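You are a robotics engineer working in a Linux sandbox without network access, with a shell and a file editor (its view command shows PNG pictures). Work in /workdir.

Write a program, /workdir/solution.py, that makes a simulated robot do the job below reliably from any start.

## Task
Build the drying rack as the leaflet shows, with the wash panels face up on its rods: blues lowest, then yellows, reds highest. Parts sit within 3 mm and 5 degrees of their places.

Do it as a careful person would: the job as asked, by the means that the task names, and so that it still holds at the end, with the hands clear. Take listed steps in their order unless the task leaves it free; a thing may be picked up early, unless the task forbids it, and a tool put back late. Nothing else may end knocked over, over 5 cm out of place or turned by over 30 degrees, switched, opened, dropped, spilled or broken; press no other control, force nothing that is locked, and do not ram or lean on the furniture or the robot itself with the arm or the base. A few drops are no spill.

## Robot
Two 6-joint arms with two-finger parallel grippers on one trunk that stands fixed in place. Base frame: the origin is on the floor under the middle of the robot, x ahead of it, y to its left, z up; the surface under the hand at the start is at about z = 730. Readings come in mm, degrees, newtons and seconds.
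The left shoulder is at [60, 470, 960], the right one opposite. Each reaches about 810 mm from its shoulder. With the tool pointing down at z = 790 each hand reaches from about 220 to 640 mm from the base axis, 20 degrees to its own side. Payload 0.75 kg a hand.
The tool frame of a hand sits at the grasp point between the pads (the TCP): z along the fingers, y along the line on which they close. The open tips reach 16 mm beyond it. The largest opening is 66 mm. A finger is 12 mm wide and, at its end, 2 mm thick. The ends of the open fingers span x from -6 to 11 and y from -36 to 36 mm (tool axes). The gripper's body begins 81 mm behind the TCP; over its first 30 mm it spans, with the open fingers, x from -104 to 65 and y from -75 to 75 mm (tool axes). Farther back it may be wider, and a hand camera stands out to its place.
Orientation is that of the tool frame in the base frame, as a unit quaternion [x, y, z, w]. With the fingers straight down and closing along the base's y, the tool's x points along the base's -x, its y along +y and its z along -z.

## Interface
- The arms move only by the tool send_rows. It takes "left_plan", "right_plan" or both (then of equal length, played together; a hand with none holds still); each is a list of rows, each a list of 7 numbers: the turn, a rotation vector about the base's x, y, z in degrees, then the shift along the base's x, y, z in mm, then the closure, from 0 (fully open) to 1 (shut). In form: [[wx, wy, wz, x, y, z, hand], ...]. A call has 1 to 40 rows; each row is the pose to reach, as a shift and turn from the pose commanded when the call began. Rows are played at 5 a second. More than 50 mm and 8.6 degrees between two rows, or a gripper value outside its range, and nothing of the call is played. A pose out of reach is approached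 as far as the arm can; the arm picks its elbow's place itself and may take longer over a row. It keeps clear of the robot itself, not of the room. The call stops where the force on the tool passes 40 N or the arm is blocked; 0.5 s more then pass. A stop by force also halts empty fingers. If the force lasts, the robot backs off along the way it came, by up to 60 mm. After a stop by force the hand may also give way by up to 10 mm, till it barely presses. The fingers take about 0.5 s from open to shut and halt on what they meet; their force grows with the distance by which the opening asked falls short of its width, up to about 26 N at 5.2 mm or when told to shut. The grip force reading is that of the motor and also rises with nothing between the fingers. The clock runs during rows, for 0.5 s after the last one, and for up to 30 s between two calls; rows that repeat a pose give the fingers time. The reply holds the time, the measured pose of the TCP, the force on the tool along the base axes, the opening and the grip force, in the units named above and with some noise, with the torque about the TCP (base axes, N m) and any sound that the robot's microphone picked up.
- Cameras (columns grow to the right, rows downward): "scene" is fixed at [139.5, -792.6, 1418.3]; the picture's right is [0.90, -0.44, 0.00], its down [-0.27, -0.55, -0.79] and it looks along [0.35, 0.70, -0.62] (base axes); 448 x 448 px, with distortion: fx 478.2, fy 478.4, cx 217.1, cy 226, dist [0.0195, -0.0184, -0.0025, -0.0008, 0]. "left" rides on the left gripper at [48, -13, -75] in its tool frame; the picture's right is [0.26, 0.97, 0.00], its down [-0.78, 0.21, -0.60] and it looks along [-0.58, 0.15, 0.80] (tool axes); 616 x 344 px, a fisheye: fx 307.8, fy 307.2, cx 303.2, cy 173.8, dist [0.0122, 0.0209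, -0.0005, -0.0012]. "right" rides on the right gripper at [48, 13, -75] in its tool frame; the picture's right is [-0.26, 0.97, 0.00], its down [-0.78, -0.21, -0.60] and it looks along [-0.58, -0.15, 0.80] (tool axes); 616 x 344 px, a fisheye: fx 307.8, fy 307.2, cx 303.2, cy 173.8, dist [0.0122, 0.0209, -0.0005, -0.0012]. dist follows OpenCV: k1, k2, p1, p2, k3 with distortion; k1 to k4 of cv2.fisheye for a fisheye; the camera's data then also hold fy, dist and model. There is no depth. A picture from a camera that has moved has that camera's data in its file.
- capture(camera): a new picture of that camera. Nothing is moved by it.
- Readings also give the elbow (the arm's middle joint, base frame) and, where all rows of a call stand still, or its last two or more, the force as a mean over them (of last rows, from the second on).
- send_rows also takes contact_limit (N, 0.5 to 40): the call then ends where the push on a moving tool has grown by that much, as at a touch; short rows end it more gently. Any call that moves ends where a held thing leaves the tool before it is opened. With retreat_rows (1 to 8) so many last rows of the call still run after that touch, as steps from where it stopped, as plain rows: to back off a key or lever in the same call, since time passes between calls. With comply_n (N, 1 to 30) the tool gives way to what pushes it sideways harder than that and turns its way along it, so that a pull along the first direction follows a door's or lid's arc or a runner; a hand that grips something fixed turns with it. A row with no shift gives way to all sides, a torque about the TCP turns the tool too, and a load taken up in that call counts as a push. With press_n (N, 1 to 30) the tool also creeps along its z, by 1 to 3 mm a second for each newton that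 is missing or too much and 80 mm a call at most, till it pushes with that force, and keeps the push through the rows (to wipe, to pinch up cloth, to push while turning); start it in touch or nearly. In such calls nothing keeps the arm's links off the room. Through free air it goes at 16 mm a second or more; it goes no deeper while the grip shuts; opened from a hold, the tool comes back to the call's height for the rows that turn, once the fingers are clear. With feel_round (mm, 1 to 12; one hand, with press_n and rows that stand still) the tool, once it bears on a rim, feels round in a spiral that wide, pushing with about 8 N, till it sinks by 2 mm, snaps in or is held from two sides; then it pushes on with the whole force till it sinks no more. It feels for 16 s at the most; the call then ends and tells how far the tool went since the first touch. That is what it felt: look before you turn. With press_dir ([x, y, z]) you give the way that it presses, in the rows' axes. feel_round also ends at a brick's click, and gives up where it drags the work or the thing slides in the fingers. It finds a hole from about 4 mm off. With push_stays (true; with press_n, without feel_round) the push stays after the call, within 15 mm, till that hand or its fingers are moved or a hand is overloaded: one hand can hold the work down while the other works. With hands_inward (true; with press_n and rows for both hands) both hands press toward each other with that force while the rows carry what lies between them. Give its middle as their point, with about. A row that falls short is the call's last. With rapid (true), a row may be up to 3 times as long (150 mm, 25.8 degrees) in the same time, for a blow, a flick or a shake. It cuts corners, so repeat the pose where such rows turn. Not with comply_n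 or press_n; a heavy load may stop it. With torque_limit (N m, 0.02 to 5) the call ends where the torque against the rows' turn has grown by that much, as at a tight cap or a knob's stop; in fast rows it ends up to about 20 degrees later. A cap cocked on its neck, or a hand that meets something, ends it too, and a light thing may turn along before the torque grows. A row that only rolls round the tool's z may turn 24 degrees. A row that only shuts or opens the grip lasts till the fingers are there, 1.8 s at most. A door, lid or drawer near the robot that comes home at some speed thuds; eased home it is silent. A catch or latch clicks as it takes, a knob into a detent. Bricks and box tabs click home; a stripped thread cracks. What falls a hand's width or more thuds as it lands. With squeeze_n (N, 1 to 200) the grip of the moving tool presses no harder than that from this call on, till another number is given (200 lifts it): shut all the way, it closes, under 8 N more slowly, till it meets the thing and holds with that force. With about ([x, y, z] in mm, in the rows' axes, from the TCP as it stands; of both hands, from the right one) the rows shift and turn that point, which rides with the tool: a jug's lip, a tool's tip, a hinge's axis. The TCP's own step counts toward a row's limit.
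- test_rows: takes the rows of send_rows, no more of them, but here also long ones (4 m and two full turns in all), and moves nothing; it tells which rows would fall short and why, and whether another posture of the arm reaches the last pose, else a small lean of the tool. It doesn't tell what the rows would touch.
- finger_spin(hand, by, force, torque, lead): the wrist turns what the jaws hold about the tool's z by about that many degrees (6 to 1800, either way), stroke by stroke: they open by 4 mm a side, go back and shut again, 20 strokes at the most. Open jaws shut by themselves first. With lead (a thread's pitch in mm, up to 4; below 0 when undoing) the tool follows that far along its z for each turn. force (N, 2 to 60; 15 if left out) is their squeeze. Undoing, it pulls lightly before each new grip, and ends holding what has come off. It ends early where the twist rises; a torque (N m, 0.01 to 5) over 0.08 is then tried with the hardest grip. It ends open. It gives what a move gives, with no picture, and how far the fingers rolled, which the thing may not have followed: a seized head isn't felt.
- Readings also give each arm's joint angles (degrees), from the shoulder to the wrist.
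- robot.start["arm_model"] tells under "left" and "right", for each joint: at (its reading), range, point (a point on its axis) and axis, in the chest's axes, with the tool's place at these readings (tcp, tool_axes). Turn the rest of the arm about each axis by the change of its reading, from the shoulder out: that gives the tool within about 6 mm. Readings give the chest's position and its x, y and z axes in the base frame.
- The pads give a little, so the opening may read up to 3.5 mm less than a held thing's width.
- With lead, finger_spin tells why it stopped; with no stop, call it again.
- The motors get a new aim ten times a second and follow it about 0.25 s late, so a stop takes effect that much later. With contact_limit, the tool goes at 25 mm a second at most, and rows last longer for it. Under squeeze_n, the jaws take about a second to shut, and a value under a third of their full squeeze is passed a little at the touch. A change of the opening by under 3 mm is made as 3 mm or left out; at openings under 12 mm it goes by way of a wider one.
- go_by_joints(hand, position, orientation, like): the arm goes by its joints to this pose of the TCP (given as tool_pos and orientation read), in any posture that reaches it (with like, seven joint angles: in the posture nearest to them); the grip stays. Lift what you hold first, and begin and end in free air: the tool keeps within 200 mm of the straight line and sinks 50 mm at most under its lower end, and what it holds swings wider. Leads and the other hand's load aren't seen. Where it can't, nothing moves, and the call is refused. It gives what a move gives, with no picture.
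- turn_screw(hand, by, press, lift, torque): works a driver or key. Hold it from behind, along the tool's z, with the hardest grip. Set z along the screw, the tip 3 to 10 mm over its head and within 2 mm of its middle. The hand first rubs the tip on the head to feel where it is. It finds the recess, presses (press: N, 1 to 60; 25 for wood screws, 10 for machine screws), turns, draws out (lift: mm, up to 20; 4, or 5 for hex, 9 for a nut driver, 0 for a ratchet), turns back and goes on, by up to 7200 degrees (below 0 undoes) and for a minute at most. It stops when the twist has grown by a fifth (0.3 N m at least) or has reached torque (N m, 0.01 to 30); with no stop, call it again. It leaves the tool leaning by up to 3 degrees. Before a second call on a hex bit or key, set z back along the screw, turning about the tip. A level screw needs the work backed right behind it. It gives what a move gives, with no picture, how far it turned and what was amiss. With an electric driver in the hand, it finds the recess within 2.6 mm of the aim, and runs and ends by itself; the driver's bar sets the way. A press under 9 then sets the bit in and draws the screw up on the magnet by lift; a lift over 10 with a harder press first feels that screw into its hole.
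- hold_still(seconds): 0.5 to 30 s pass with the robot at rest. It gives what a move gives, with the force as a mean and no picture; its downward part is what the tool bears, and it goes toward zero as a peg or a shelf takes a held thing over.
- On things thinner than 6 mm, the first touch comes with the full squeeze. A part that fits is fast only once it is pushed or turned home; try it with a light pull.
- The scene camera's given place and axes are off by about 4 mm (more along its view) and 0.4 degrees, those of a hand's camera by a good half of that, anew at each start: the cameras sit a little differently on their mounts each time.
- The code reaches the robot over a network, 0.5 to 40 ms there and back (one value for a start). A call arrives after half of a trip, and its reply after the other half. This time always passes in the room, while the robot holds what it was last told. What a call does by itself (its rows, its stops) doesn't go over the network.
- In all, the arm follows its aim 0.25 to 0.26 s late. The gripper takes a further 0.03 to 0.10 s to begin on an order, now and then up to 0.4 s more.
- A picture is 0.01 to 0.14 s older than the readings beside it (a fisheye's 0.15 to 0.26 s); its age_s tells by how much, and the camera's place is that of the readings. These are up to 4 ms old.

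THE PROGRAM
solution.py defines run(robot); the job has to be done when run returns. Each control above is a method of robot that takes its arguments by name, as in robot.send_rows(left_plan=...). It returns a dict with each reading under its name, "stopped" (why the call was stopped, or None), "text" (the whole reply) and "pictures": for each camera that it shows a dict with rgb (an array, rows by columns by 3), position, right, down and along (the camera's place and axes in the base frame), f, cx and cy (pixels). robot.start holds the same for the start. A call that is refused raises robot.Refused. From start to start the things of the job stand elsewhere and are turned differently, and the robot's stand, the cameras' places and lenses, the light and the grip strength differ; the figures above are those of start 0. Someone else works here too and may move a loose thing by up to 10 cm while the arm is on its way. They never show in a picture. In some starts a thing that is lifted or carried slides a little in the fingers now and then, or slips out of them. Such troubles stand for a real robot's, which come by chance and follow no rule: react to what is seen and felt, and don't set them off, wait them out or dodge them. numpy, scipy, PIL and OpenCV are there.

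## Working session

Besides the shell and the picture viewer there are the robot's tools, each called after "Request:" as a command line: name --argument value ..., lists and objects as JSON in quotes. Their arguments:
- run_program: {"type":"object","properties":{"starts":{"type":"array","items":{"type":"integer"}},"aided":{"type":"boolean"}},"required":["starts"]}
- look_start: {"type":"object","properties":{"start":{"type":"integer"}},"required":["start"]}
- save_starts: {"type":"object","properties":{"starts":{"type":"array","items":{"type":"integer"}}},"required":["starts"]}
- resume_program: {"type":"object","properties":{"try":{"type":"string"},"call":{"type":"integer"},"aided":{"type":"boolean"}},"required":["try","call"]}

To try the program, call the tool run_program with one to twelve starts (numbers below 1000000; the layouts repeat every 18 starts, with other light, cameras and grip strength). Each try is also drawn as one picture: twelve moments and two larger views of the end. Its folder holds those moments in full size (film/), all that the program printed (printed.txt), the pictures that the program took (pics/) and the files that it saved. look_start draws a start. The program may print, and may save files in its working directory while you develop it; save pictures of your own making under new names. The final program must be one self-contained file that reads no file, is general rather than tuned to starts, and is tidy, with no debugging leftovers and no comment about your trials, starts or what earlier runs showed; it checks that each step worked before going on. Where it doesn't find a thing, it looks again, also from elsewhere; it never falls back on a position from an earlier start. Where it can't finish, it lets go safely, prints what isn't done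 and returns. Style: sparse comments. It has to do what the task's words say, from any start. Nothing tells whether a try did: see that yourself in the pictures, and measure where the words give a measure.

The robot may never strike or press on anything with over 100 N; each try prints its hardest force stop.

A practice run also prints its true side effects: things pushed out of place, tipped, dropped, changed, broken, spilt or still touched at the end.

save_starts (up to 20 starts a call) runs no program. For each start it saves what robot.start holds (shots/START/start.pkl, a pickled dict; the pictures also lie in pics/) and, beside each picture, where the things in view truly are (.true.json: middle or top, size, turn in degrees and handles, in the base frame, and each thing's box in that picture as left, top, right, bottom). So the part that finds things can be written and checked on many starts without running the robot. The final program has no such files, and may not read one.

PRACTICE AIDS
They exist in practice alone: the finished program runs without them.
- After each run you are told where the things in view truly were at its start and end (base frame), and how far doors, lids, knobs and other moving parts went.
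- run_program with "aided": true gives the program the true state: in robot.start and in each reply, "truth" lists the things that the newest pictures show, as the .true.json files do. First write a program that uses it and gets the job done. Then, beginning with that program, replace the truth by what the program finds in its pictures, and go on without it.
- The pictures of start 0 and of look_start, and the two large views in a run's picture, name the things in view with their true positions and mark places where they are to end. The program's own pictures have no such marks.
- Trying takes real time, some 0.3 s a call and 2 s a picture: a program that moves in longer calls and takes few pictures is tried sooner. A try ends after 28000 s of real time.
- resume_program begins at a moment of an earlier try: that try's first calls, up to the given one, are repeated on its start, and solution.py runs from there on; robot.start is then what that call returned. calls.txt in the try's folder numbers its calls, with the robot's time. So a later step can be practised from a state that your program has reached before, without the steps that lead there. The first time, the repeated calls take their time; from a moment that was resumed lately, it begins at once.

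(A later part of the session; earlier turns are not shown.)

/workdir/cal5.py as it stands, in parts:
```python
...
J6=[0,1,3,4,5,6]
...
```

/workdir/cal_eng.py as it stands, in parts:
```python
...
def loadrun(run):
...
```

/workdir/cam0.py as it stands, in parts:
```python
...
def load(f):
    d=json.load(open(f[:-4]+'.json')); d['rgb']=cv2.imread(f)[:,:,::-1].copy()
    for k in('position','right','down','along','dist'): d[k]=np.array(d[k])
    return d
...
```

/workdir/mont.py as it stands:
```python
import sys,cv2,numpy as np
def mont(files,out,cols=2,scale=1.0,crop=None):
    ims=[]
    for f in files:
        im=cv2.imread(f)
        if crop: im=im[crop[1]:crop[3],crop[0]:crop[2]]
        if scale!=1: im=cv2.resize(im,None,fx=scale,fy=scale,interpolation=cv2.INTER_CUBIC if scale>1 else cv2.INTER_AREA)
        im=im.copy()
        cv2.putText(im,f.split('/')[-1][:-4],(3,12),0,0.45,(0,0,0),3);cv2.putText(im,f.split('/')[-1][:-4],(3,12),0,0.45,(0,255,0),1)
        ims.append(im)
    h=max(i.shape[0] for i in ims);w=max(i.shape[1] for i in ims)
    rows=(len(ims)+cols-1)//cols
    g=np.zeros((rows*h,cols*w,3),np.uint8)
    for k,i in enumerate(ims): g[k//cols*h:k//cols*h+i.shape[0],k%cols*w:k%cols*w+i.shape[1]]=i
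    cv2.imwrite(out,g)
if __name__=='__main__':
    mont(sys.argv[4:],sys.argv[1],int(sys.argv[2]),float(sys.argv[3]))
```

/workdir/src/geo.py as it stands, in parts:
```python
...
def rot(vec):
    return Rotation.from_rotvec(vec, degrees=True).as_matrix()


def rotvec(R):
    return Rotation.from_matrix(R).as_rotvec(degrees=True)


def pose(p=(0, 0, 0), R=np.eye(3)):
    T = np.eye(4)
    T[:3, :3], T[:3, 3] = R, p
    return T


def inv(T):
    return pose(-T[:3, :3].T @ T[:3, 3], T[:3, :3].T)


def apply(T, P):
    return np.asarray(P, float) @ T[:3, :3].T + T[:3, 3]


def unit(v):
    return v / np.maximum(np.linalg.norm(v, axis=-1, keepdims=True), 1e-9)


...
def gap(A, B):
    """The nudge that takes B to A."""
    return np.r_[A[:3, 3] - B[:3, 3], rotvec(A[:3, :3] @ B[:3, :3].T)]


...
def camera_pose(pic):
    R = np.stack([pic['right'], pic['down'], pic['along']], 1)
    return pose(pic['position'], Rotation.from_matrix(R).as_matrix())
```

```bash
cd /workdir
cat > src/kin.py <<'EOF'


def spin(axis, deg):
    a = np.radians(deg)
    x, y, z = axis
    K = np.array([[0, -z, y], [z, 0, -x], [-y, x, 0]])
    return np.eye(3) + np.sin(a) * K + (1 - np.cos(a)) * K @ K


def turn_about(axis, a, b):
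    return np.degrees(np.arctan2(axis @ cross(a, b), a @ b - (a @ axis) * (b @ axis)))


def cross(a, b):
    return np.array([a[1] * b[2] - a[2] * b[1], a[2] * b[0] - a[0] * b[2], a[0] * b[1] - a[1] * b[0]])


class Chain:
    """Kinematics of one arm, in the base frame."""

    def __init__(self, model, chest):
        self.used = [j for j, a in enumerate(model['axis']) if np.any(a)]
        self.at = np.array(model['at'])[self.used]
        self.range = np.array(model['range'])[self.used]
        self.axis = unit(np.array(model['axis'])[self.used]) @ chest[:3, :3].T
        self.point = apply(chest, np.array(model['point'])[self.used])
        self.home = chest @ pose(model['tcp'], rot(rotvec(np.array(model['tool_axes']).T)))
        self.shoulder, elbow, wrist = self.point[[1, 2, 4]]
        self.wrist = apply(inv(self.home), wrist)
        self.upper, self.fore = elbow - self.shoulder, wrist - elbow
        self.out = cross(self.axis[1], Z)

    def forward(self, q, with_axes=False):
        R, p, axes = np.eye(3), np.zeros(3), []
        for a, c, d in zip(self.axis, self.point, q - self.at):
            axes.append((R @ a, R @ c + p))
            S = spin(a, d)
            R, p = R @ S, p + R @ (c - S @ c)
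        T = pose(p, R) @ self.home
        return (T, axes) if with_axes else T

    def jacobian(self, q, at=None):
        T, axes = self.forward(q, True)
        at = T[:3, 3] if at is None else at
        return np.array([np.r_[np.radians(cross(a, at - c)), a] for a, c in axes]).T

    def stretch(self, T):
        return np.linalg.norm(apply(T, self.wrist) - self.shoulder)

    def solve(self, T):
        """Joint angles, elbow up; beyond reach, those of the stretched arm."""
        w = apply(T, self.wrist) - self.shoulder
        a, b = np.linalg.norm(self.upper), np.linalg.norm(self.fore)
        d = np.clip(np.linalg.norm(w), 50, a + b - 0.01)
        rise = np.arctan2(w[2], np.hypot(w[0], w[1]))
        up = rise + np.arccos((a * a + d * d - b * b) / (2 * a * d))
        fore = rise - np.arccos((b * b + d * d - a * a) / (2 * b * d))
        dq = np.zeros(6)
        dq[0] = turn_about(self.axis[0], self.out, w)
        dq[1] = np.degrees(np.arctan2(self.upper[2], self.upper @ self.out) - up)
        dq[2] = np.degrees(np.arctan2(self.fore[2], self.fore @ self.out) - fore) - dq[1]
        R = (spin(self.axis[0], dq[0]) @ spin(self.axis[1], dq[1] + dq[2])).T @ T[:3, :3]
        x0, z0 = self.home[:3, 0], self.home[:3, 2]
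        bend = np.degrees(np.arccos(np.clip(self.fore @ R[:, 2] / b, -1, 1)))
        dq[4] = bend - turn_about(self.axis[4], self.fore, z0)
        bent = spin(self.axis[4], dq[4])
        dq[3] = turn_about(self.axis[3], bent @ z0, R[:, 2])
        dq[5] = turn_about(self.axis[5], x0, (spin(self.axis[3], dq[3]) @ bent).T @ R[:, 0])
        return (self.at + dq + 180) % 360 - 180
EOF
cat > t_kin.py <<'EOF'
import pickle,time
exec(open('src/geo.py').read()+open('src/kin.py').read())
np.set_printoptions(precision=2,suppress=True,linewidth=200)
st,LOG=pickle.load(open('runs/004_start0/log.pkl','rb'))
ch={h:Chain(st['arm_model'][h],pose((0,0,960))) for h in('left','right')}
E=[];t=time.time()
for e in LOG:
    if e[0]=='go':
        h=e[1];o=e[4];T=pose(o[h+'_tool_pos'],Rotation.from_quat(o[h+'_orientation']).as_matrix())
        q=ch[h].solve(T);E.append(np.r_[q-np.array(o[h+'_joint angles'])[ch[h].used],gap(ch[h].forward(q),T)])
print(np.abs(E).max(0),(time.time()-t)/len(E))
EOF
python3 t_kin.py
cat > cal7.py <<'EOF'
from cal5 import *
run='004_start0'
st,caps,masks,things=loadrun(run);cams=pickle.load(open(f'runs/{run}/cams2.pkl','rb'))
for h in('left','right'):
    m=st['arm_model'][h];D=[(e,c) for e,c in zip(caps,cams) if e[1]==h and c[1]>.8]
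    def res(x):
        r=[]
        for e,c in D:
            q=np.array(e[3][h+'_joint angles']);dq=np.zeros(7);dq[J6]=x[:6]
            C=pose(x[12:15])@fk(m,q+dq)@inv(fk(m,q))@camera_pose(e[2])@pose(x[6:9],rot(x[9:12]))
            r.append(np.linalg.cholesky(np.linalg.inv(np.linalg.inv(c[3])+np.diag([.1]*3+[.002]*3))).T@gap(c[0],C))
        return np.r_[np.concatenate(r),x[6:9]/2,x[9:12]/.25,x[:6]*.1,x[12:]*.1]
    r=least_squares(res,np.zeros(15),loss='soft_l1');print(h,r.x.round(2).tolist(), np.sqrt(np.diag(np.linalg.inv(r.jac.T@r.jac))))
EOF
python3 cal7.py
```

```text
[0.09 0.13 0.15 0.13 0.18 0.15 0.14 0.22 0.09 0.06 0.05 0.02] 0.0002617533244783916
left [0.89, 0.34, -0.12, -3.07, -1.51, 1.65, -0.5, -2.31, -2.63, 0.11, 0.07, 0.06, -5.03, -2.47, 1.2] [0.05 0.09 0.1  0.04 0.08 0.27 0.39 0.34 0.36 0.05 0.16 0.21 0.51 0.46 0.79]
right [-0.58, -0.63, 0.15, 2.41, -1.17, -0.01, -1.16, 2.7, 0.64, 0.18, 0.05, 0.04, -3.67, -1.47, -1.6] [0.07 0.14 0.15 0.05 0.1  0.26 0.4  0.42 0.48 0.06 0.16 0.21 0.77 0.53 1.05]
```

```bash
cd /workdir; cat > src/xarm.py <<'EOF'
import pickle,time
np.set_printoptions(precision=1,suppress=True,linewidth=200)
DOWN=np.diag([-1.,1,-1])
CAL={'left':[0.89, 0.34, -0.12, -3.07, -1.51, 1.65, -0.5, -2.31, -2.63, 0.11, 0.07, 0.06, -5.03, -2.47, 1.2],
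'right':[-0.58, -0.63, 0.15, 2.41, -1.17, -0.01, -1.16, 2.7, 0.64, 0.18, 0.05, 0.04, -3.67, -1.47, -1.6]}
OUT=open('out.txt','w');PICS=[]
def say(*a): print(*a,file=OUT,flush=True)
class Arm:
    def __init__(s,robot,h):
        s.r=robot;s.h=h;s.ch=Chain(MODEL[h],pose((0,0,960)));s.x=np.array(CAL[h]);s.g=0
        s.take(robot.start);s.cmd=s.read.copy()
        s.dead=np.array([.3,.65,.9,.1,.25,.12]);s.bias=np.array([0,.1,-.35,0,0,0]);s.side=np.zeros(6)
    def take(s,o):
        s.o=o;s.read=pose(o[s.h+'_tool_pos'],Rotation.from_quat(o[s.h+'_orientation']).as_matrix())
        s.q=s.ch.solve(s.read);s.T=s.fix(s.q)@s.read
    def fix(s,q): return pose(s.x[12:])@s.ch.forward(q+s.x[:6])@inv(s.ch.forward(q))
    def joints(s,T): return s.ch.solve(pose(-s.x[12:])@T)-s.x[:6]
    def send(s,cmd,step=30,hold=0,**k):
        d=gap(cmd,s.cmd);n=min(40-hold,int(max(np.linalg.norm(d[:3])/step,np.linalg.norm(d[3:])/8))+1)
        rows=[[*map(float,d[3:]*(i+1)/n),*map(float,d[:3]*(i+1)/n),s.g] for i in range(n)];rows+=[rows[-1]]*hold
        o=s.r.send_rows(**{s.h+'_plan':rows},**k);s.cmd=cmd;s.take(o)
        if o['stopped']: say('STOP',o['text'])
        return o
    def go(s,T,tol=None,n=8,**k):
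        assert s.ch.stretch(T)<603,(T,s.ch.stretch(T))
        qt=s.joints(T);Tr=inv(s.fix(qt))@T;qt=s.ch.solve(Tr)
        for it in range(n):
            e=qt-s.q;qc=s.ch.solve(s.cmd);q0=s.q
            act=np.abs(e)>np.array([.02,.03,.04,.08,.08,.1])
            s.side=np.where(act,np.sign(e),s.side)
            qn=np.where(act,qt+s.bias+s.dead*s.side,qc-.3*(qc-s.q-s.bias))
            s.send(s.ch.forward(qn)@inv(s.ch.forward(qt))@Tr,**k);k={}
            lead=s.ch.solve(s.cmd)-s.q;miss=lead-(s.bias+s.dead*s.side)
            far=np.abs(s.q-q0).max()>1.5
            if not far: s.bias=s.bias+np.where(act,miss*.6,0);s.dead=np.maximum(s.dead+np.where(act,miss*s.side*.25,0),.03)
            err=gap(s.T,T)
            if tol is None: break
            if VERB: say('  ',it,'err',err,'lead',np.round(lead*100),'dead',np.round(s.dead*100),'bias',np.round(s.bias*100))
            if np.abs(err[:3]).max()<tol and np.abs(err[3:]).max()<tol*.7: break
        say(s.h,T[:3,3],'it',it,'err',err,'F',s.o[s.h+'_force'],s.o[s.h+'_opening'],s.o[s.h+'_grip_force'])
    def grip(s,w,**k):
        s.g=1-w/66;s.send(s.cmd,hold=2,**k);say('grip',w,s.o[s.h+'_opening'],s.o[s.h+'_grip_force'],s.T[:3,3])
    def cap(s,tag=''):
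        s.take(s.r.hold_still(seconds=.5))
        o=s.r.capture(camera=s.h);p=o['pictures'][s.h]
        C=s.fix(s.q)@camera_pose(p)@pose(s.x[6:9],rot(s.x[9:12]))
        PICS.append(dict(h=s.h,pic=p,C=C,T=s.T.copy(),tag=tag,open=s.o[s.h+'_opening']))
        say('cap',len(PICS)-1,tag);pickle.dump(PICS,open('pics.pkl','wb'))
def P(p,tilt=0,yaw=0): return pose(p,rot(Z*yaw)@rot(-Y*tilt)@DOWN)
VERB=True
EOF
python3 - <<'EOF'
import pickle
st=pickle.load(open('/workdir/shots/0/start.pkl','rb'))
open('/workdir/src/model0.py','w').write('MODEL='+repr(st['arm_model'])+'\n')
EOF
cat src/geo.py src/kin.py src/model0.py src/xarm.py > solution.py; cat >> solution.py <<'EOF'
def run(robot):
    global VERB
    L=Arm(robot,'left');R=Arm(robot,'right')
    L.go(P((330,330,960)))
    R.go(P((440,-100,860)),.4)
    R.go(P((440,-100,850)),.4)
    R.go(P((443,-98,850)),.4)
    VERB=False
    R.go(P((465,-80,815),12),.5)
    for w in(66,50,30,16,0): R.grip(w);R.cap('finger%d'%w)
    R.grip(66)
    R.go(P((455,-135,800),20),1);R.cap('peg')
    R.go(P((440,-135,800),45),1);R.cap('peg')
    R.go(P((390,-150,860),0))
    R.go(P((350,-160,800),0,60),1);R.cap('rodend')
    R.go(P((380,-150,800),40,90),1);R.cap('capend')
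    R.go(P((330,-170,800),40,90),1);R.cap('rodend')
    R.go(P((340,-240,860),0,0))
    R.go(P((430,-245,795),50,0),1);R.cap('panel')
    R.go(P((364,-275,795),50,-90),1);R.cap('panel')
    R.go(P((364,-275,900),0,0))
    R.go(P((540,-110,830),30,0),1);R.cap('leaflet')
    R.go(P((585,-120,805),50,0),1);R.cap('leaflet')
    R.go(P((585,-80,805),55,0),1);R.cap('leaflet')
    R.go(P((400,-200,950)))
    L.go(P((525,120,860)),.5);L.cap('above');L.grip(34)
    L.go(P((525,120,800)),.5);L.go(P((525,120,776)),.5,step=5);L.cap('pre')
    L.grip(0);L.cap('held')
    L.go(P((525,120,860)),.5,step=10);L.cap('held')
    L.go(P((430,60,930)),.5);L.cap('held')
    R.go(P((430,-60,850),80,90));R.cap('observe')
    R.go(P((430,-30,850),70,90));R.cap('observe')
    L.go(pose((430,60,930),rot(-X*50)@DOWN));R.cap('under')
    L.go(P((430,60,930)))
    R.go(P((430,-100,850),60,90))
    R.go(P((500,-70,830),45,80))
    VERB=True
    L.go(P((505,45,830)),.4);L.cap('over');R.cap('over')
    L.go(P((505,45,808)),.3);L.cap('over');R.cap('over')
    VERB=False
    for z in (804,801,798,795,792,789,786):
        L.go(P((505,45,z)));
        if z in(798,786): R.cap('down')
    L.grip(34);R.cap('released')
    L.go(P((505,45,860)));R.cap('released');L.cap('released')
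EOF
```

```text
(no output)
```

Request:
run_program --starts '[0]'

```text
start 0: the program crashed; ended at 174 s after 201 calls; force stops 0; side effects: rack side00 is still touched; picture: runs/005_start0/film.png
truly, at the start (base frame, mm): notched side middle [525.0, 120.0, 765.0], turned -90.0 degrees; rack rod middle [300.0, 240.0, 754.0], turned -90.0 degrees; ultramarine wash panel middle [364.0, -330.0, 753.0], turned -90.0 degrees; notched side middle [525.0, 168.0, 765.0], turned -90.0 degrees; rack rod middle [340.0, 240.0, 754.0], turned -90.0 degrees; phthalo blue wash panel middle [516.0, -245.0, 753.0], turned -90.0 degrees; notched side middle [525.0, 216.0, 765.0], turned -90.0 degrees; rack rod middle [380.0, 240.0, 754.0], turned -90.0 degrees; gamboge wash panel middle [364.0, -415.0, 753.0], turned -90.0 degrees; notched side middle [525.0, 264.0, 765.0], turned -90.0 degrees; rack rod middle [420.0, 240.0, 754.0], turned -90.0 degrees; lemon yellow wash panel middle [516.0, -330.0, 753.0], turned -90.0 degrees; notched side middle [562.0, 307.0, 765.0], turned 83.0 degrees; rack rod middle [300.0, -45.0, 754.0], turned -90.0 degrees; scarlet wash panel middle [516.0, -415.0, 753.0], turned -90.0 degrees; notched side middle [477.0, 426.0, 738.0], turned 6.0 degrees
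truly, at the end (base frame, mm): notched side middle [429.0, 59.0, 916.0], turned -90.0 degrees; rack rod middle [300.0, 240.0, 754.0], turned -90.0 degrees; ultramarine wash panel middle [364.0, -330.0, 753.0], turned -90.0 degrees; notched side middle [525.0, 168.0, 765.0], turned -90.0 degrees; rack rod middle [340.0, 240.0, 754.0], turned -90.0 degrees; phthalo blue wash panel middle [516.0, -245.0, 753.0], turned -90.0 degrees; notched side middle [525.0, 216.0, 765.0], turned -90.0 degrees; rack rod middle [380.0, 240.0, 754.0], turned -90.0 degrees; gamboge wash panel middle [364.0, -415.0, 753.0], turned -90.0 degrees; notched side middle [525.0, 264.0, 765.0], turned -90.0 degrees; rack rod middle [420.0, 240.0, 754.0], turned -90.0 degrees; lemon yellow wash panel middle [516.0, -330.0, 753.0], turned -90.0 degrees; notched side middle [562.0, 307.0, 765.0], turned 83.0 degrees; rack rod middle [300.0, -45.0, 754.0], turned -90.0 degrees; scarlet wash panel middle [516.0, -415.0, 753.0], turned -90.0 degrees; notched side middle [477.0, 426.0, 738.0], turned 6.0 degrees
Traceback (most recent call last):
  File "solution.py", line 241, in run
    L.go(P((505,45,830)),.4);L.cap('over');R.cap('over')
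    ~~~~^^^^^^^^^^^^^^^^^^^^
  File "solution.py", line 178, in go
    assert s.ch.stretch(T)<603,(T,s.ch.stretch(T))
           ^^^^^^^^^^^^^^^^^^^
AssertionError: (array([[ -1.,   0.,   0., 505.],
       [  0.,   1.,   0.,  45.],
       [  0.,   0.,  -1., 830.],
       [  0.,   0.,   0.,   1.]]), np.float64(619.3080167363428))
```

```bash
cd /workdir; cut -c1-170 runs/005_start0/out.txt | head -24;  cut -c1-130 runs/005_start0/out.txt | tail -n +25 | grep -v '^cap' ; ls runs/005_start0/pics | grep png | tr '\n' ' '; python3 mont.py v/a.png 2 1 $(ls runs/005_start0/pics/*right.png | tail -n +2| sed -n '1p;3p;5,12p')
```

```text
left [330. 330. 960.] it 0 err [ 0.2  1.   4.  -0.7 -0.2  0.4] F [2.4, -0.4, -0.2] 66.0 0.1
   0 err [ 0.2 -0.8 -1.8  0.5 -0.1 -0.2] lead [ -12.  109. -223.  -38.   85.   -8.] dead [30. 65. 90. 10. 25. 12.] bias [  0.  10. -35.   0.   0.   0.]
   1 err [ 0.4 -1.  -1.6  0.3 -0.1 -0.2] lead [  44.   97. -198.  -22.  106.  -12.] dead [ 34.  71. 108.  13.  45.  12.] bias [  9.  23. -79.  -7.  48.   0.]
   2 err [-0.1  0.4  0.1  0.2 -0.   0. ] lead [  43.  100. -195.  -32.  110.    3.] dead [ 34.  72. 110.  16.  49.  12.] bias [  9.  27. -84. -14.  58.   0.]
   3 err [-0.2  0.6  0.4  0.1  0.1 -0.1] lead [  30.   92. -173.  -43.   91.  -11.] dead [ 34.  70. 105.  19.  45.  12.] bias [  9.  22. -71. -22.  48.   0.]
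   4 err [-4.  -3.1 -7.  -0.5  0.6 -0.1] lead [  21.  -42. -117.  -43.   72.  -18.] dead [ 34.  70. 105.  19.  45.  12.] bias [  9.  22. -71. -22.  48.   0.]
   5 err [-1.4 -1.5 -2.6 -0.3  0.3  0. ] lead [ -22.   88. -219.  -37.   98.   -5.] dead [ 33.  69. 116.  19.  46.  10.] bias [ 11.  20. -97. -22.  51.   4.]
   6 err [-0.1  0.1 -1.3  0.1 -0.   0. ] lead [  43.  -55. -229.  -33.  106.   -5.] dead [ 33.  70. 120.  19.  46.  10.] bias [  10.   17. -107.  -22.   51.    4.]
   7 err [ 0.3  0.7  0.3  0.2 -0.1  0. ] lead [  32.  -52. -224.  -30.  114.   -2.] dead [ 33.  70. 119.  19.  51.  10.] bias [  10.   18. -105.  -22.   61.    4.]
right [ 440. -100.  860.] it 7 err [ 0.3  0.7  0.3  0.2 -0.1  0. ] F [0.7, -0.2, -1.1] 66.0 0.0
   0 err [-2.3 -2.6 -4.7 -0.2  0.2  0.1] lead [  30.  112. -124.  -24.   98.    5.] dead [ 33.  70. 119.  19.  51.  10.] bias [  10.   18. -105.  -22.   61.    4.]
   1 err [ 0.2  0.5  0.1  0.2 -0.   0.1] lead [  45.   88. -223.  -34.  124.   11.] dead [ 34.  70. 119.  19.  54.  10.] bias [  12.   18. -104.  -22.   69.    4.]
   2 err [-0.6 -0.   0.6 -0.1  0.2  0.1] lead [  33.   66. -176.  -51.   91.   29.] dead [ 34.  70. 119.  22.  46.  14.] bias [  12.   18. -104.  -28.   50.   13.]
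   3 err [-4.  -4.1 -9.2 -0.5  0.4  0. ] lead [  25.   61. -186.  -41.  129.   26.] dead [ 34.  70. 119.  22.  46.  14.] bias [  12.   18. -104.  -28.   50.   13.]
   4 err [-1.3 -0.1 -2.1  0.1  0.2 -0. ] lead [  20.   88. -266.  -25.  127.   23.] dead [ 34.  70. 119.  22.  46.  14.] bias [  12.   18. -104.  -28.   50.   13.]
   5 err [ 0.2 -0.  -1.   0.2 -0.1  0.1] lead [ -20.   76. -259.  -51.  145.   31.] dead [ 33.  70. 128.  22.  58.  14.] bias [  13.   18. -126.  -29.   79.   13.]
   6 err [ 0.1 -1.4 -0.5 -0.4 -0.1 -0. ] lead [  43.   91. -269.   -3.  131.   12.] dead [ 32.  71. 132.  22.  57.  10.] bias [  11.   20. -135.  -29.   76.    4.]
   7 err [ 0.8  0.7  1.3  0.1 -0.2 -0. ] lead [ -26.   68. -243.    7.  118.  -15.] dead [ 34.  71. 126.  26.  57.  12.] bias [   8.   20. -121.  -21.   76.   -1.]
right [ 440. -100.  850.] it 7 err [ 0.8  0.7  1.3  0.1 -0.2 -0. ] F [-1.0, -0.7, -0.8] 66.0 0.1
   0 err [-0.5  0.2  3.7  0.4 -0.   0. ] lead [ -20.  144. -274.  -23.  136.    2.] dead [ 32.  84. 132.  19.  57.   8.] bias [  12.   52. -137.  -38.   78.    8.]
   1 err [ 1.6 -0.9 -0.6 -0.2 -0.1  0.1] lead [  55.  119. -249.  -33.  110.   35.] dead [ 35.  80. 127.  13.  57.  13.] bias [  18.   42. -125.  -24.   78.   19.]
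   2 err [-7.  -6.3 -8.4 -1.   1.1  0.1] lead [  53.   -3. -233.  -18.  156.   43.] dead [ 35.  80. 127.  13.  57.  13.] bias [  18.   42. -125.  -24.   78.   19.]
   3 err [-1.5 -0.6  0.1 -0.1  0.1  0.1] lead [  38.  148. -299.  -15.  146.   40.] dead [ 35.  80. 127.  13.  57.  13.] bias [  18.   42. -125.  -24.   78.   19.]
   4 err [-0.7  0.7  0.5  0.2 -0.   0.1] lead [ -22.  136. -269.  -26.  151.   36.] dead [ 36.  84. 132.  13.  61.  13.] bias [  15.   51. -135.  -24.   87.   19.]
   5 err [-0.7  0.4  0.8 -0.2  0.2  0.2] lead [ -28.  123. -230.  -39.   97.   41.] dead [ 38.  81. 123.  14.  48.  15.] bias [  1
   6 err [-3.4 -3.2 -6.3 -0.6  0.6 -0. ] lead [ -31.  -41. -110.  -25.   47.   20.] dead [ 38.  81. 123.  14.  48.  15.] bias [  1
   7 err [ 0.4 -0.4  0.6 -0.1 -0.1  0. ] lead [ -26.  -28. -240.  -19.  106.   28.] dead [ 38.  79. 124.  14.  49.  15.] bias [  1
right [443. -98. 850.] it 7 err [ 0.4 -0.4  0.6 -0.1 -0.1  0. ] F [1.3, 0.9, -0.4] 66.0 0.0
right [465. -80. 815.] it 7 err [-0.2 -0.4 -1.5 -0.  -0.2  0.2] F [-1.5, -0.6, 0.9] 66.0 0.1
grip 66 66.0 0.1 [464.9 -80.5 813.5]
grip 50 50.2 0.1 [465.6 -80.3 813.4]
grip 30 30.0 0.1 [465.5 -80.9 813.2]
grip 16 15.8 0.0 [466.  -79.9 812.7]
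grip 0 0.0 20.3 [465.8 -80.9 812.5]
grip 66 65.7 0.0 [466.  -81.1 812.4]
right [ 455. -135.  800.] it 4 err [ 0.8  0.2  0.9 -0.3  0.  -0.1] F [-0.6, -0.5, -2.3] 65.7 0.0
right [ 440. -135.  800.] it 7 err [-1.8 -2.  -2.4 -0.   0.2 -0.1] F [1.7, -0.2, -1.0] 65.7 0.1
right [ 390. -150.  860.] it 0 err [ 0.2  8.5 12.   2.5 -0.1  0.7] F [-2.5, -1.5, -0.1] 65.7 0.1
right [ 350. -160.  800.] it 7 err [2.1 8.3 6.6 1.9 1.  0. ] F [-0.6, -1.4, -0.7] 65.7 0.1
right [ 380. -150.  800.] it 7 err [0.  0.1 0.7 0.1 0.1 0.3] F [1.7, 1.3, -0.7] 65.7 0.0
right [ 330. -170.  800.] it 6 err [-0.1 -0.7  0.4 -0.1 -0.1  0.3] F [0.8, -0.3, 0.3] 65.7 0.1
right [ 340. -240.  860.] it 0 err [-0.4 15.6 18.2  3.7 -1.3  1.5] F [-1.9, -2.0, -0.5] 65.7 0.1
right [ 430. -245.  795.] it 7 err [ 0.9  2.5  4.4  0.6 -0.2  0.2] F [-0.5, -1.5, 1.1] 65.7 0.0
right [ 364. -275.  795.] it 7 err [-6.4  3.4 -5.9  1.1  1.5  1. ] F [0.5, -0.1, 0.1] 65.7 0.1
right [ 364. -275.  900.] it 0 err [-5.2  8.1 -0.7  3.1 -0.3  0.8] F [-0.4, -0.2, -2.3] 65.7 0.0
right [ 540. -110.  830.] it 7 err [ 4.5  8.8  3.7  2.  -1.6  1.5] F [2.1, 1.8, -1.5] 65.7 0.1
right [ 585. -120.  805.] it 7 err [-1.7 -2.6 -2.7 -0.8  0.3 -0.1] F [-1.3, 0.2, -1.9] 65.7 0.0
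right [585. -80. 805.] it 7 err [ 0.2  1.  -0.1  1.3  0.2 -0.8] F [0.4, -0.7, -0.5] 65.7 0.1
right [ 400. -200.  950.] it 0 err [-6.3  2.3  0.1  0.8  1.8  1.1] F [2.1, 1.8, -0.8] 65.7 0.1
left [525. 120. 860.] it 7 err [ 0.6 -0.5 -1.1 -0.2 -0.1  0.1] F [1.7, -0.3, -1.1] 66.0 0.0
grip 34 34.0 0.1 [526.3 118.7 858.4]
left [525. 120. 800.] it 1 err [-0.1 -0.3  0.5 -0.1  0.1  0.1] F [-4.4, 3.6, -0.6] 34.0 0.1
left [525. 120. 776.] it 7 err [ 0.3  1.4  1.1 -0.1  0.1  0.1] F [5.8, -4.3, -1.0] 34.0 0.1
grip 0 14.9 26.2 [525.5 121.7 777.5]
left [525. 120. 860.] it 1 err [-0.2  0.4  0.1  0.1  0.2 -0.1] F [3.6, -3.2, -1.0] 14.9 25.4
left [430.  60. 930.] it 7 err [ 0.1  0.   0.   0.1 -0.1 -0. ] F [-1.2, 1.0, -0.1] 14.9 26.2
right [430. -60. 850.] it 0 err [  0.4  -3.5 -11.2  -1.6   1.2  -1. ] F [-2.0, -0.9, 1.5] 65.7 0.0
right [430. -30. 850.] it 0 err [ 6.4  5.5  0.9 -0.1 -0.6  0.4] F [-0.5, 0.1, -0.6] 65.7 0.0
left [430.  60. 930.] it 0 err [ 4.5 -1.7  3.3 -0.5 -0.4 -0. ] F [3.1, -2.0, -0.5] 14.9 26.4
left [430.  60. 930.] it 0 err [-0.7 -0.7 -2.3 -0.3 -0.2 -0.2] F [-4.0, 3.4, -0.6] 14.9 26.3
right [ 430. -100.  850.] it 0 err [ 2.1 -3.5 -7.6 -1.   0.9 -0.1] F [2.5, 1.3, -1.6] 65.7 0.0
right [500. -70. 830.] it 0 err [ 8.3  5.   4.7  1.  -1.  -0.2] F [-2.3, -1.9, 0.8] 65.7 0.1
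000_left.png 000_right.png 000_scene.png 041_right.png 044_right.png 048_right.png 051_right.png 055_right.png 064_right.png 075_right.png 088_right.png 099_right.png 109_right.png 122_right.png 134_right.png 147_right.png 158_right.png 169_right.png 181_left.png 196_left.png 199_left.png 204_left.png 215_left.png 218_right.png 221_right.png 225_right.png 
```

View /workdir/v/a.png

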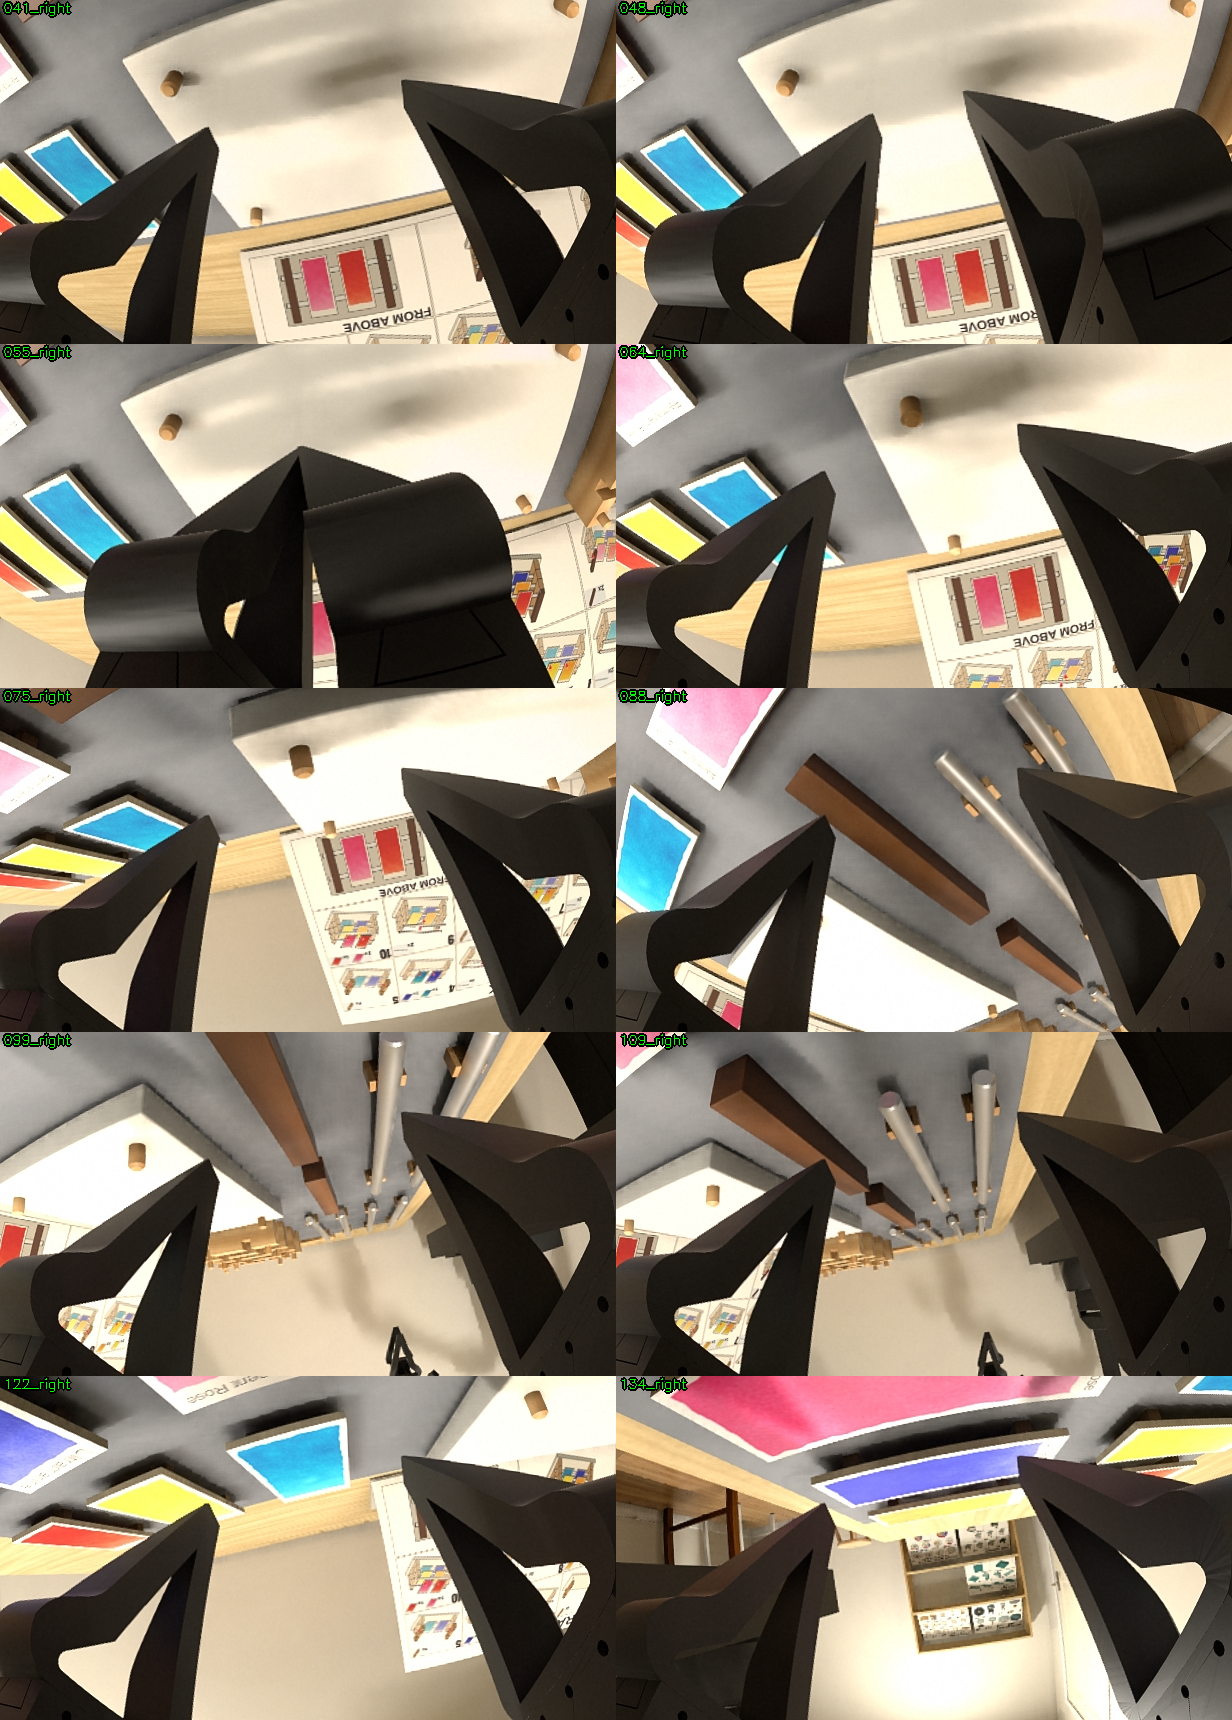

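```bash
cd /workdir; P=runs/005_start0/pics; python3 mont.py v/a.png 2 1 $P/169_right.png $P/196_left.png $P/199_left.png $P/215_left.png $P/221_right.png $P/225_right.png
cat src/geo.py src/kin.py > solution.py; cat >> solution.py <<'EOF'
import pickle
DOWN=np.diag([-1.,1,-1])
def P(p,tilt=0,yaw=0): return pose(p,rot(Z*yaw)@rot(-Y*tilt)@DOWN)
def run(robot):
    LOG=[]
    for h,sg in(('left',1),('right',-1)):
        ch=Chain(robot.start['arm_model'][h],pose((0,0,960)));o=robot.start
        cmd=pose(o[h+'_tool_pos'],Rotation.from_quat(o[h+'_orientation']).as_matrix())
        def send(T,hold=0,tag=''):
            nonlocal cmd
            d=gap(T,cmd);n=int(max(np.linalg.norm(d[:3])/30,np.linalg.norm(d[3:])/6))+1
            rows=[[*map(float,d[3:]*(i+1)/n),*map(float,d[:3]*(i+1)/n),0] for i in range(n)];rows+=[rows[-1]]*hold
            o=robot.send_rows(**{h+'_plan':rows});cmd=T
            LOG.append((h,tag,T,{k:v for k,v in o.items() if k not in('pictures','text')}))
        for k,T in enumerate((P((330,sg*300,860)),P((480,sg*130,850)),P((560,sg*80,840),35))):
            send(T,3,'big');q=ch.solve(T)
            for i in range(3): send(T,1,'wait')
            A=np.array([.8,1.4,1.6,.8,1.,.8])*(1 if k==0 else .8)
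            for s in list(np.arange(1,7)/6)+list(np.arange(5,-7,-1)/6)+list(np.arange(-5,7)/6):
                send(ch.forward(q+A*s*[1,1,-1,1,1,1]),0,'tri%d'%k)
            for i in range(3): send(cmd,1,'wait')
        send(P((330,sg*300,960)))
    pickle.dump((robot.start['arm_model'],LOG),open('log.pkl','wb'))
EOF
```

```text
(no output)
```

View /workdir/v/a.png

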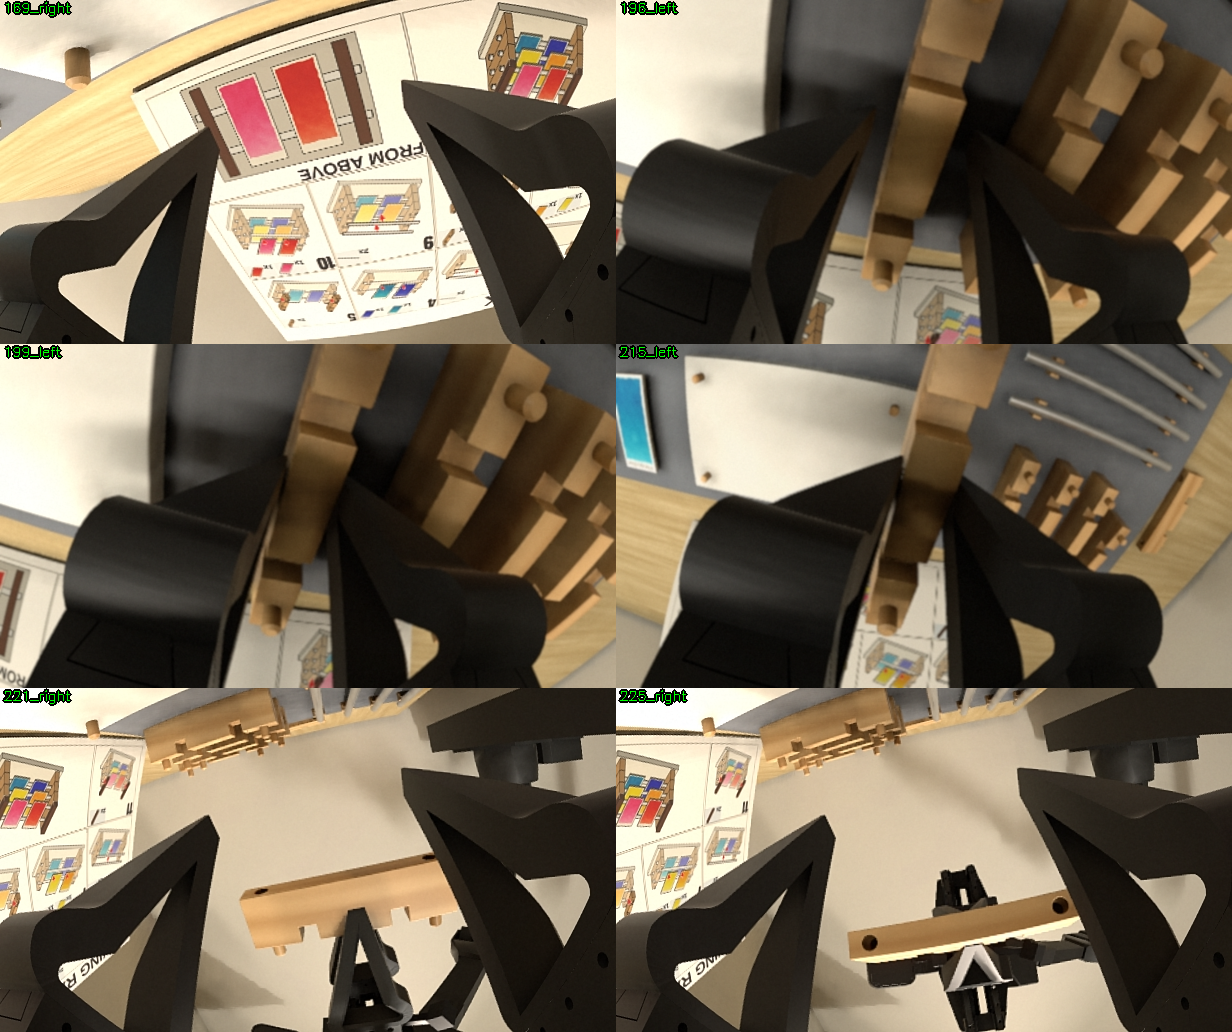

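Request:
run_program --starts '[0,19]'

```text
start 0: the program ran to its end; ended at 183 s after 224 calls; force stops 0; side effects: none; picture: runs/006_start0/film.png
truly, at the start (base frame, mm): notched side middle [525.0, 120.0, 765.0], turned -90.0 degrees; rack rod middle [300.0, 240.0, 754.0], turned -90.0 degrees; ultramarine wash panel middle [364.0, -330.0, 753.0], turned -90.0 degrees; notched side middle [525.0, 168.0, 765.0], turned -90.0 degrees; rack rod middle [340.0, 240.0, 754.0], turned -90.0 degrees; phthalo blue wash panel middle [516.0, -245.0, 753.0], turned -90.0 degrees; notched side middle [525.0, 216.0, 765.0], turned -90.0 degrees; rack rod middle [380.0, 240.0, 754.0], turned -90.0 degrees; gamboge wash panel middle [364.0, -415.0, 753.0], turned -90.0 degrees; notched side middle [525.0, 264.0, 765.0], turned -90.0 degrees; rack rod middle [420.0, 240.0, 754.0], turned -90.0 degrees; lemon yellow wash panel middle [516.0, -330.0, 753.0], turned -90.0 degrees; notched side middle [562.0, 307.0, 765.0], turned 83.0 degrees; rack rod middle [300.0, -45.0, 754.0], turned -90.0 degrees; scarlet wash panel middle [516.0, -415.0, 753.0], turned -90.0 degrees; notched side middle [477.0, 426.0, 738.0], turned 6.0 degrees
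truly, at the end (base frame, mm): notched side middle [525.0, 120.0, 765.0], turned -90.0 degrees; rack rod middle [300.0, 240.0, 754.0], turned -90.0 degrees; ultramarine wash panel middle [364.0, -330.0, 753.0], turned -90.0 degrees; notched side middle [525.0, 168.0, 765.0], turned -90.0 degrees; rack rod middle [340.0, 240.0, 754.0], turned -90.0 degrees; phthalo blue wash panel middle [516.0, -245.0, 753.0], turned -90.0 degrees; notched side middle [525.0, 216.0, 765.0], turned -90.0 degrees; rack rod middle [380.0, 240.0, 754.0], turned -90.0 degrees; gamboge wash panel middle [364.0, -415.0, 753.0], turned -90.0 degrees; notched side middle [525.0, 264.0, 765.0], turned -90.0 degrees; rack rod middle [420.0, 240.0, 754.0], turned -90.0 degrees; lemon yellow wash panel middle [516.0, -330.0, 753.0], turned -90.0 degrees; notched side middle [562.0, 307.0, 765.0], turned 83.0 degrees; rack rod middle [300.0, -45.0, 754.0], turned -90.0 degrees; scarlet wash panel middle [516.0, -415.0, 753.0], turned -90.0 degrees; notched side middle [477.0, 426.0, 738.0], turned 6.0 degrees

start 19: the program ran to its end; ended at 184 s after 224 calls; force stops 0; side effects: none; picture: runs/006_start19/film.png
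truly, at the start (base frame, mm): notched side middle [625.0, 120.0, 765.0], turned -90.0 degrees; rack rod middle [399.0, 240.0, 754.0], turned -90.0 degrees; ultramarine wash panel middle [464.0, -330.0, 753.0], turned -90.0 degrees; notched side middle [625.0, 168.0, 765.0], turned -90.0 degrees; rack rod middle [439.0, 240.0, 754.0], turned -90.0 degrees; phthalo blue wash panel middle [616.0, -245.0, 753.0], turned -90.0 degrees; notched side middle [613.0, 224.0, 765.0], turned 95.0 degrees; rack rod middle [479.0, 240.0, 754.0], turned -90.0 degrees; gamboge wash panel middle [464.0, -415.0, 753.0], turned -90.0 degrees; notched side middle [625.0, 264.0, 765.0], turned -90.0 degrees; rack rod middle [519.0, 240.0, 754.0], turned -90.0 degrees; lemon yellow wash panel middle [616.0, -330.0, 753.0], turned -90.0 degrees; notched side middle [625.0, 312.0, 765.0], turned -90.0 degrees; rack rod middle [400.0, -45.0, 754.0], turned -90.0 degrees; scarlet wash panel middle [616.0, -415.0, 753.0], turned -90.0 degrees; notched side middle [621.0, 429.0, 738.0], turned 21.0 degrees
truly, at the end (base frame, mm): notched side middle [625.0, 120.0, 765.0], turned -90.0 degrees; rack rod middle [399.0, 240.0, 754.0], turned -90.0 degrees; ultramarine wash panel middle [464.0, -330.0, 753.0], turned -90.0 degrees; notched side middle [625.0, 168.0, 765.0], turned -90.0 degrees; rack rod middle [439.0, 240.0, 754.0], turned -90.0 degrees; phthalo blue wash panel middle [616.0, -245.0, 753.0], turned -90.0 degrees; notched side middle [613.0, 224.0, 765.0], turned 95.0 degrees; rack rod middle [479.0, 240.0, 754.0], turned -90.0 degrees; gamboge wash panel middle [464.0, -415.0, 753.0], turned -90.0 degrees; notched side middle [625.0, 264.0, 765.0], turned -90.0 degrees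; rack rod middle [519.0, 240.0, 754.0], turned -90.0 degrees; lemon yellow wash panel middle [616.0, -330.0, 753.0], turned -90.0 degrees; notched side middle [625.0, 312.0, 765.0], turned -90.0 degrees; rack rod middle [400.0, -45.0, 754.0], turned -90.0 degrees; scarlet wash panel middle [616.0, -415.0, 753.0], turned -90.0 degrees; notched side middle [621.0, 429.0, 738.0], turned 21.0 degrees
```

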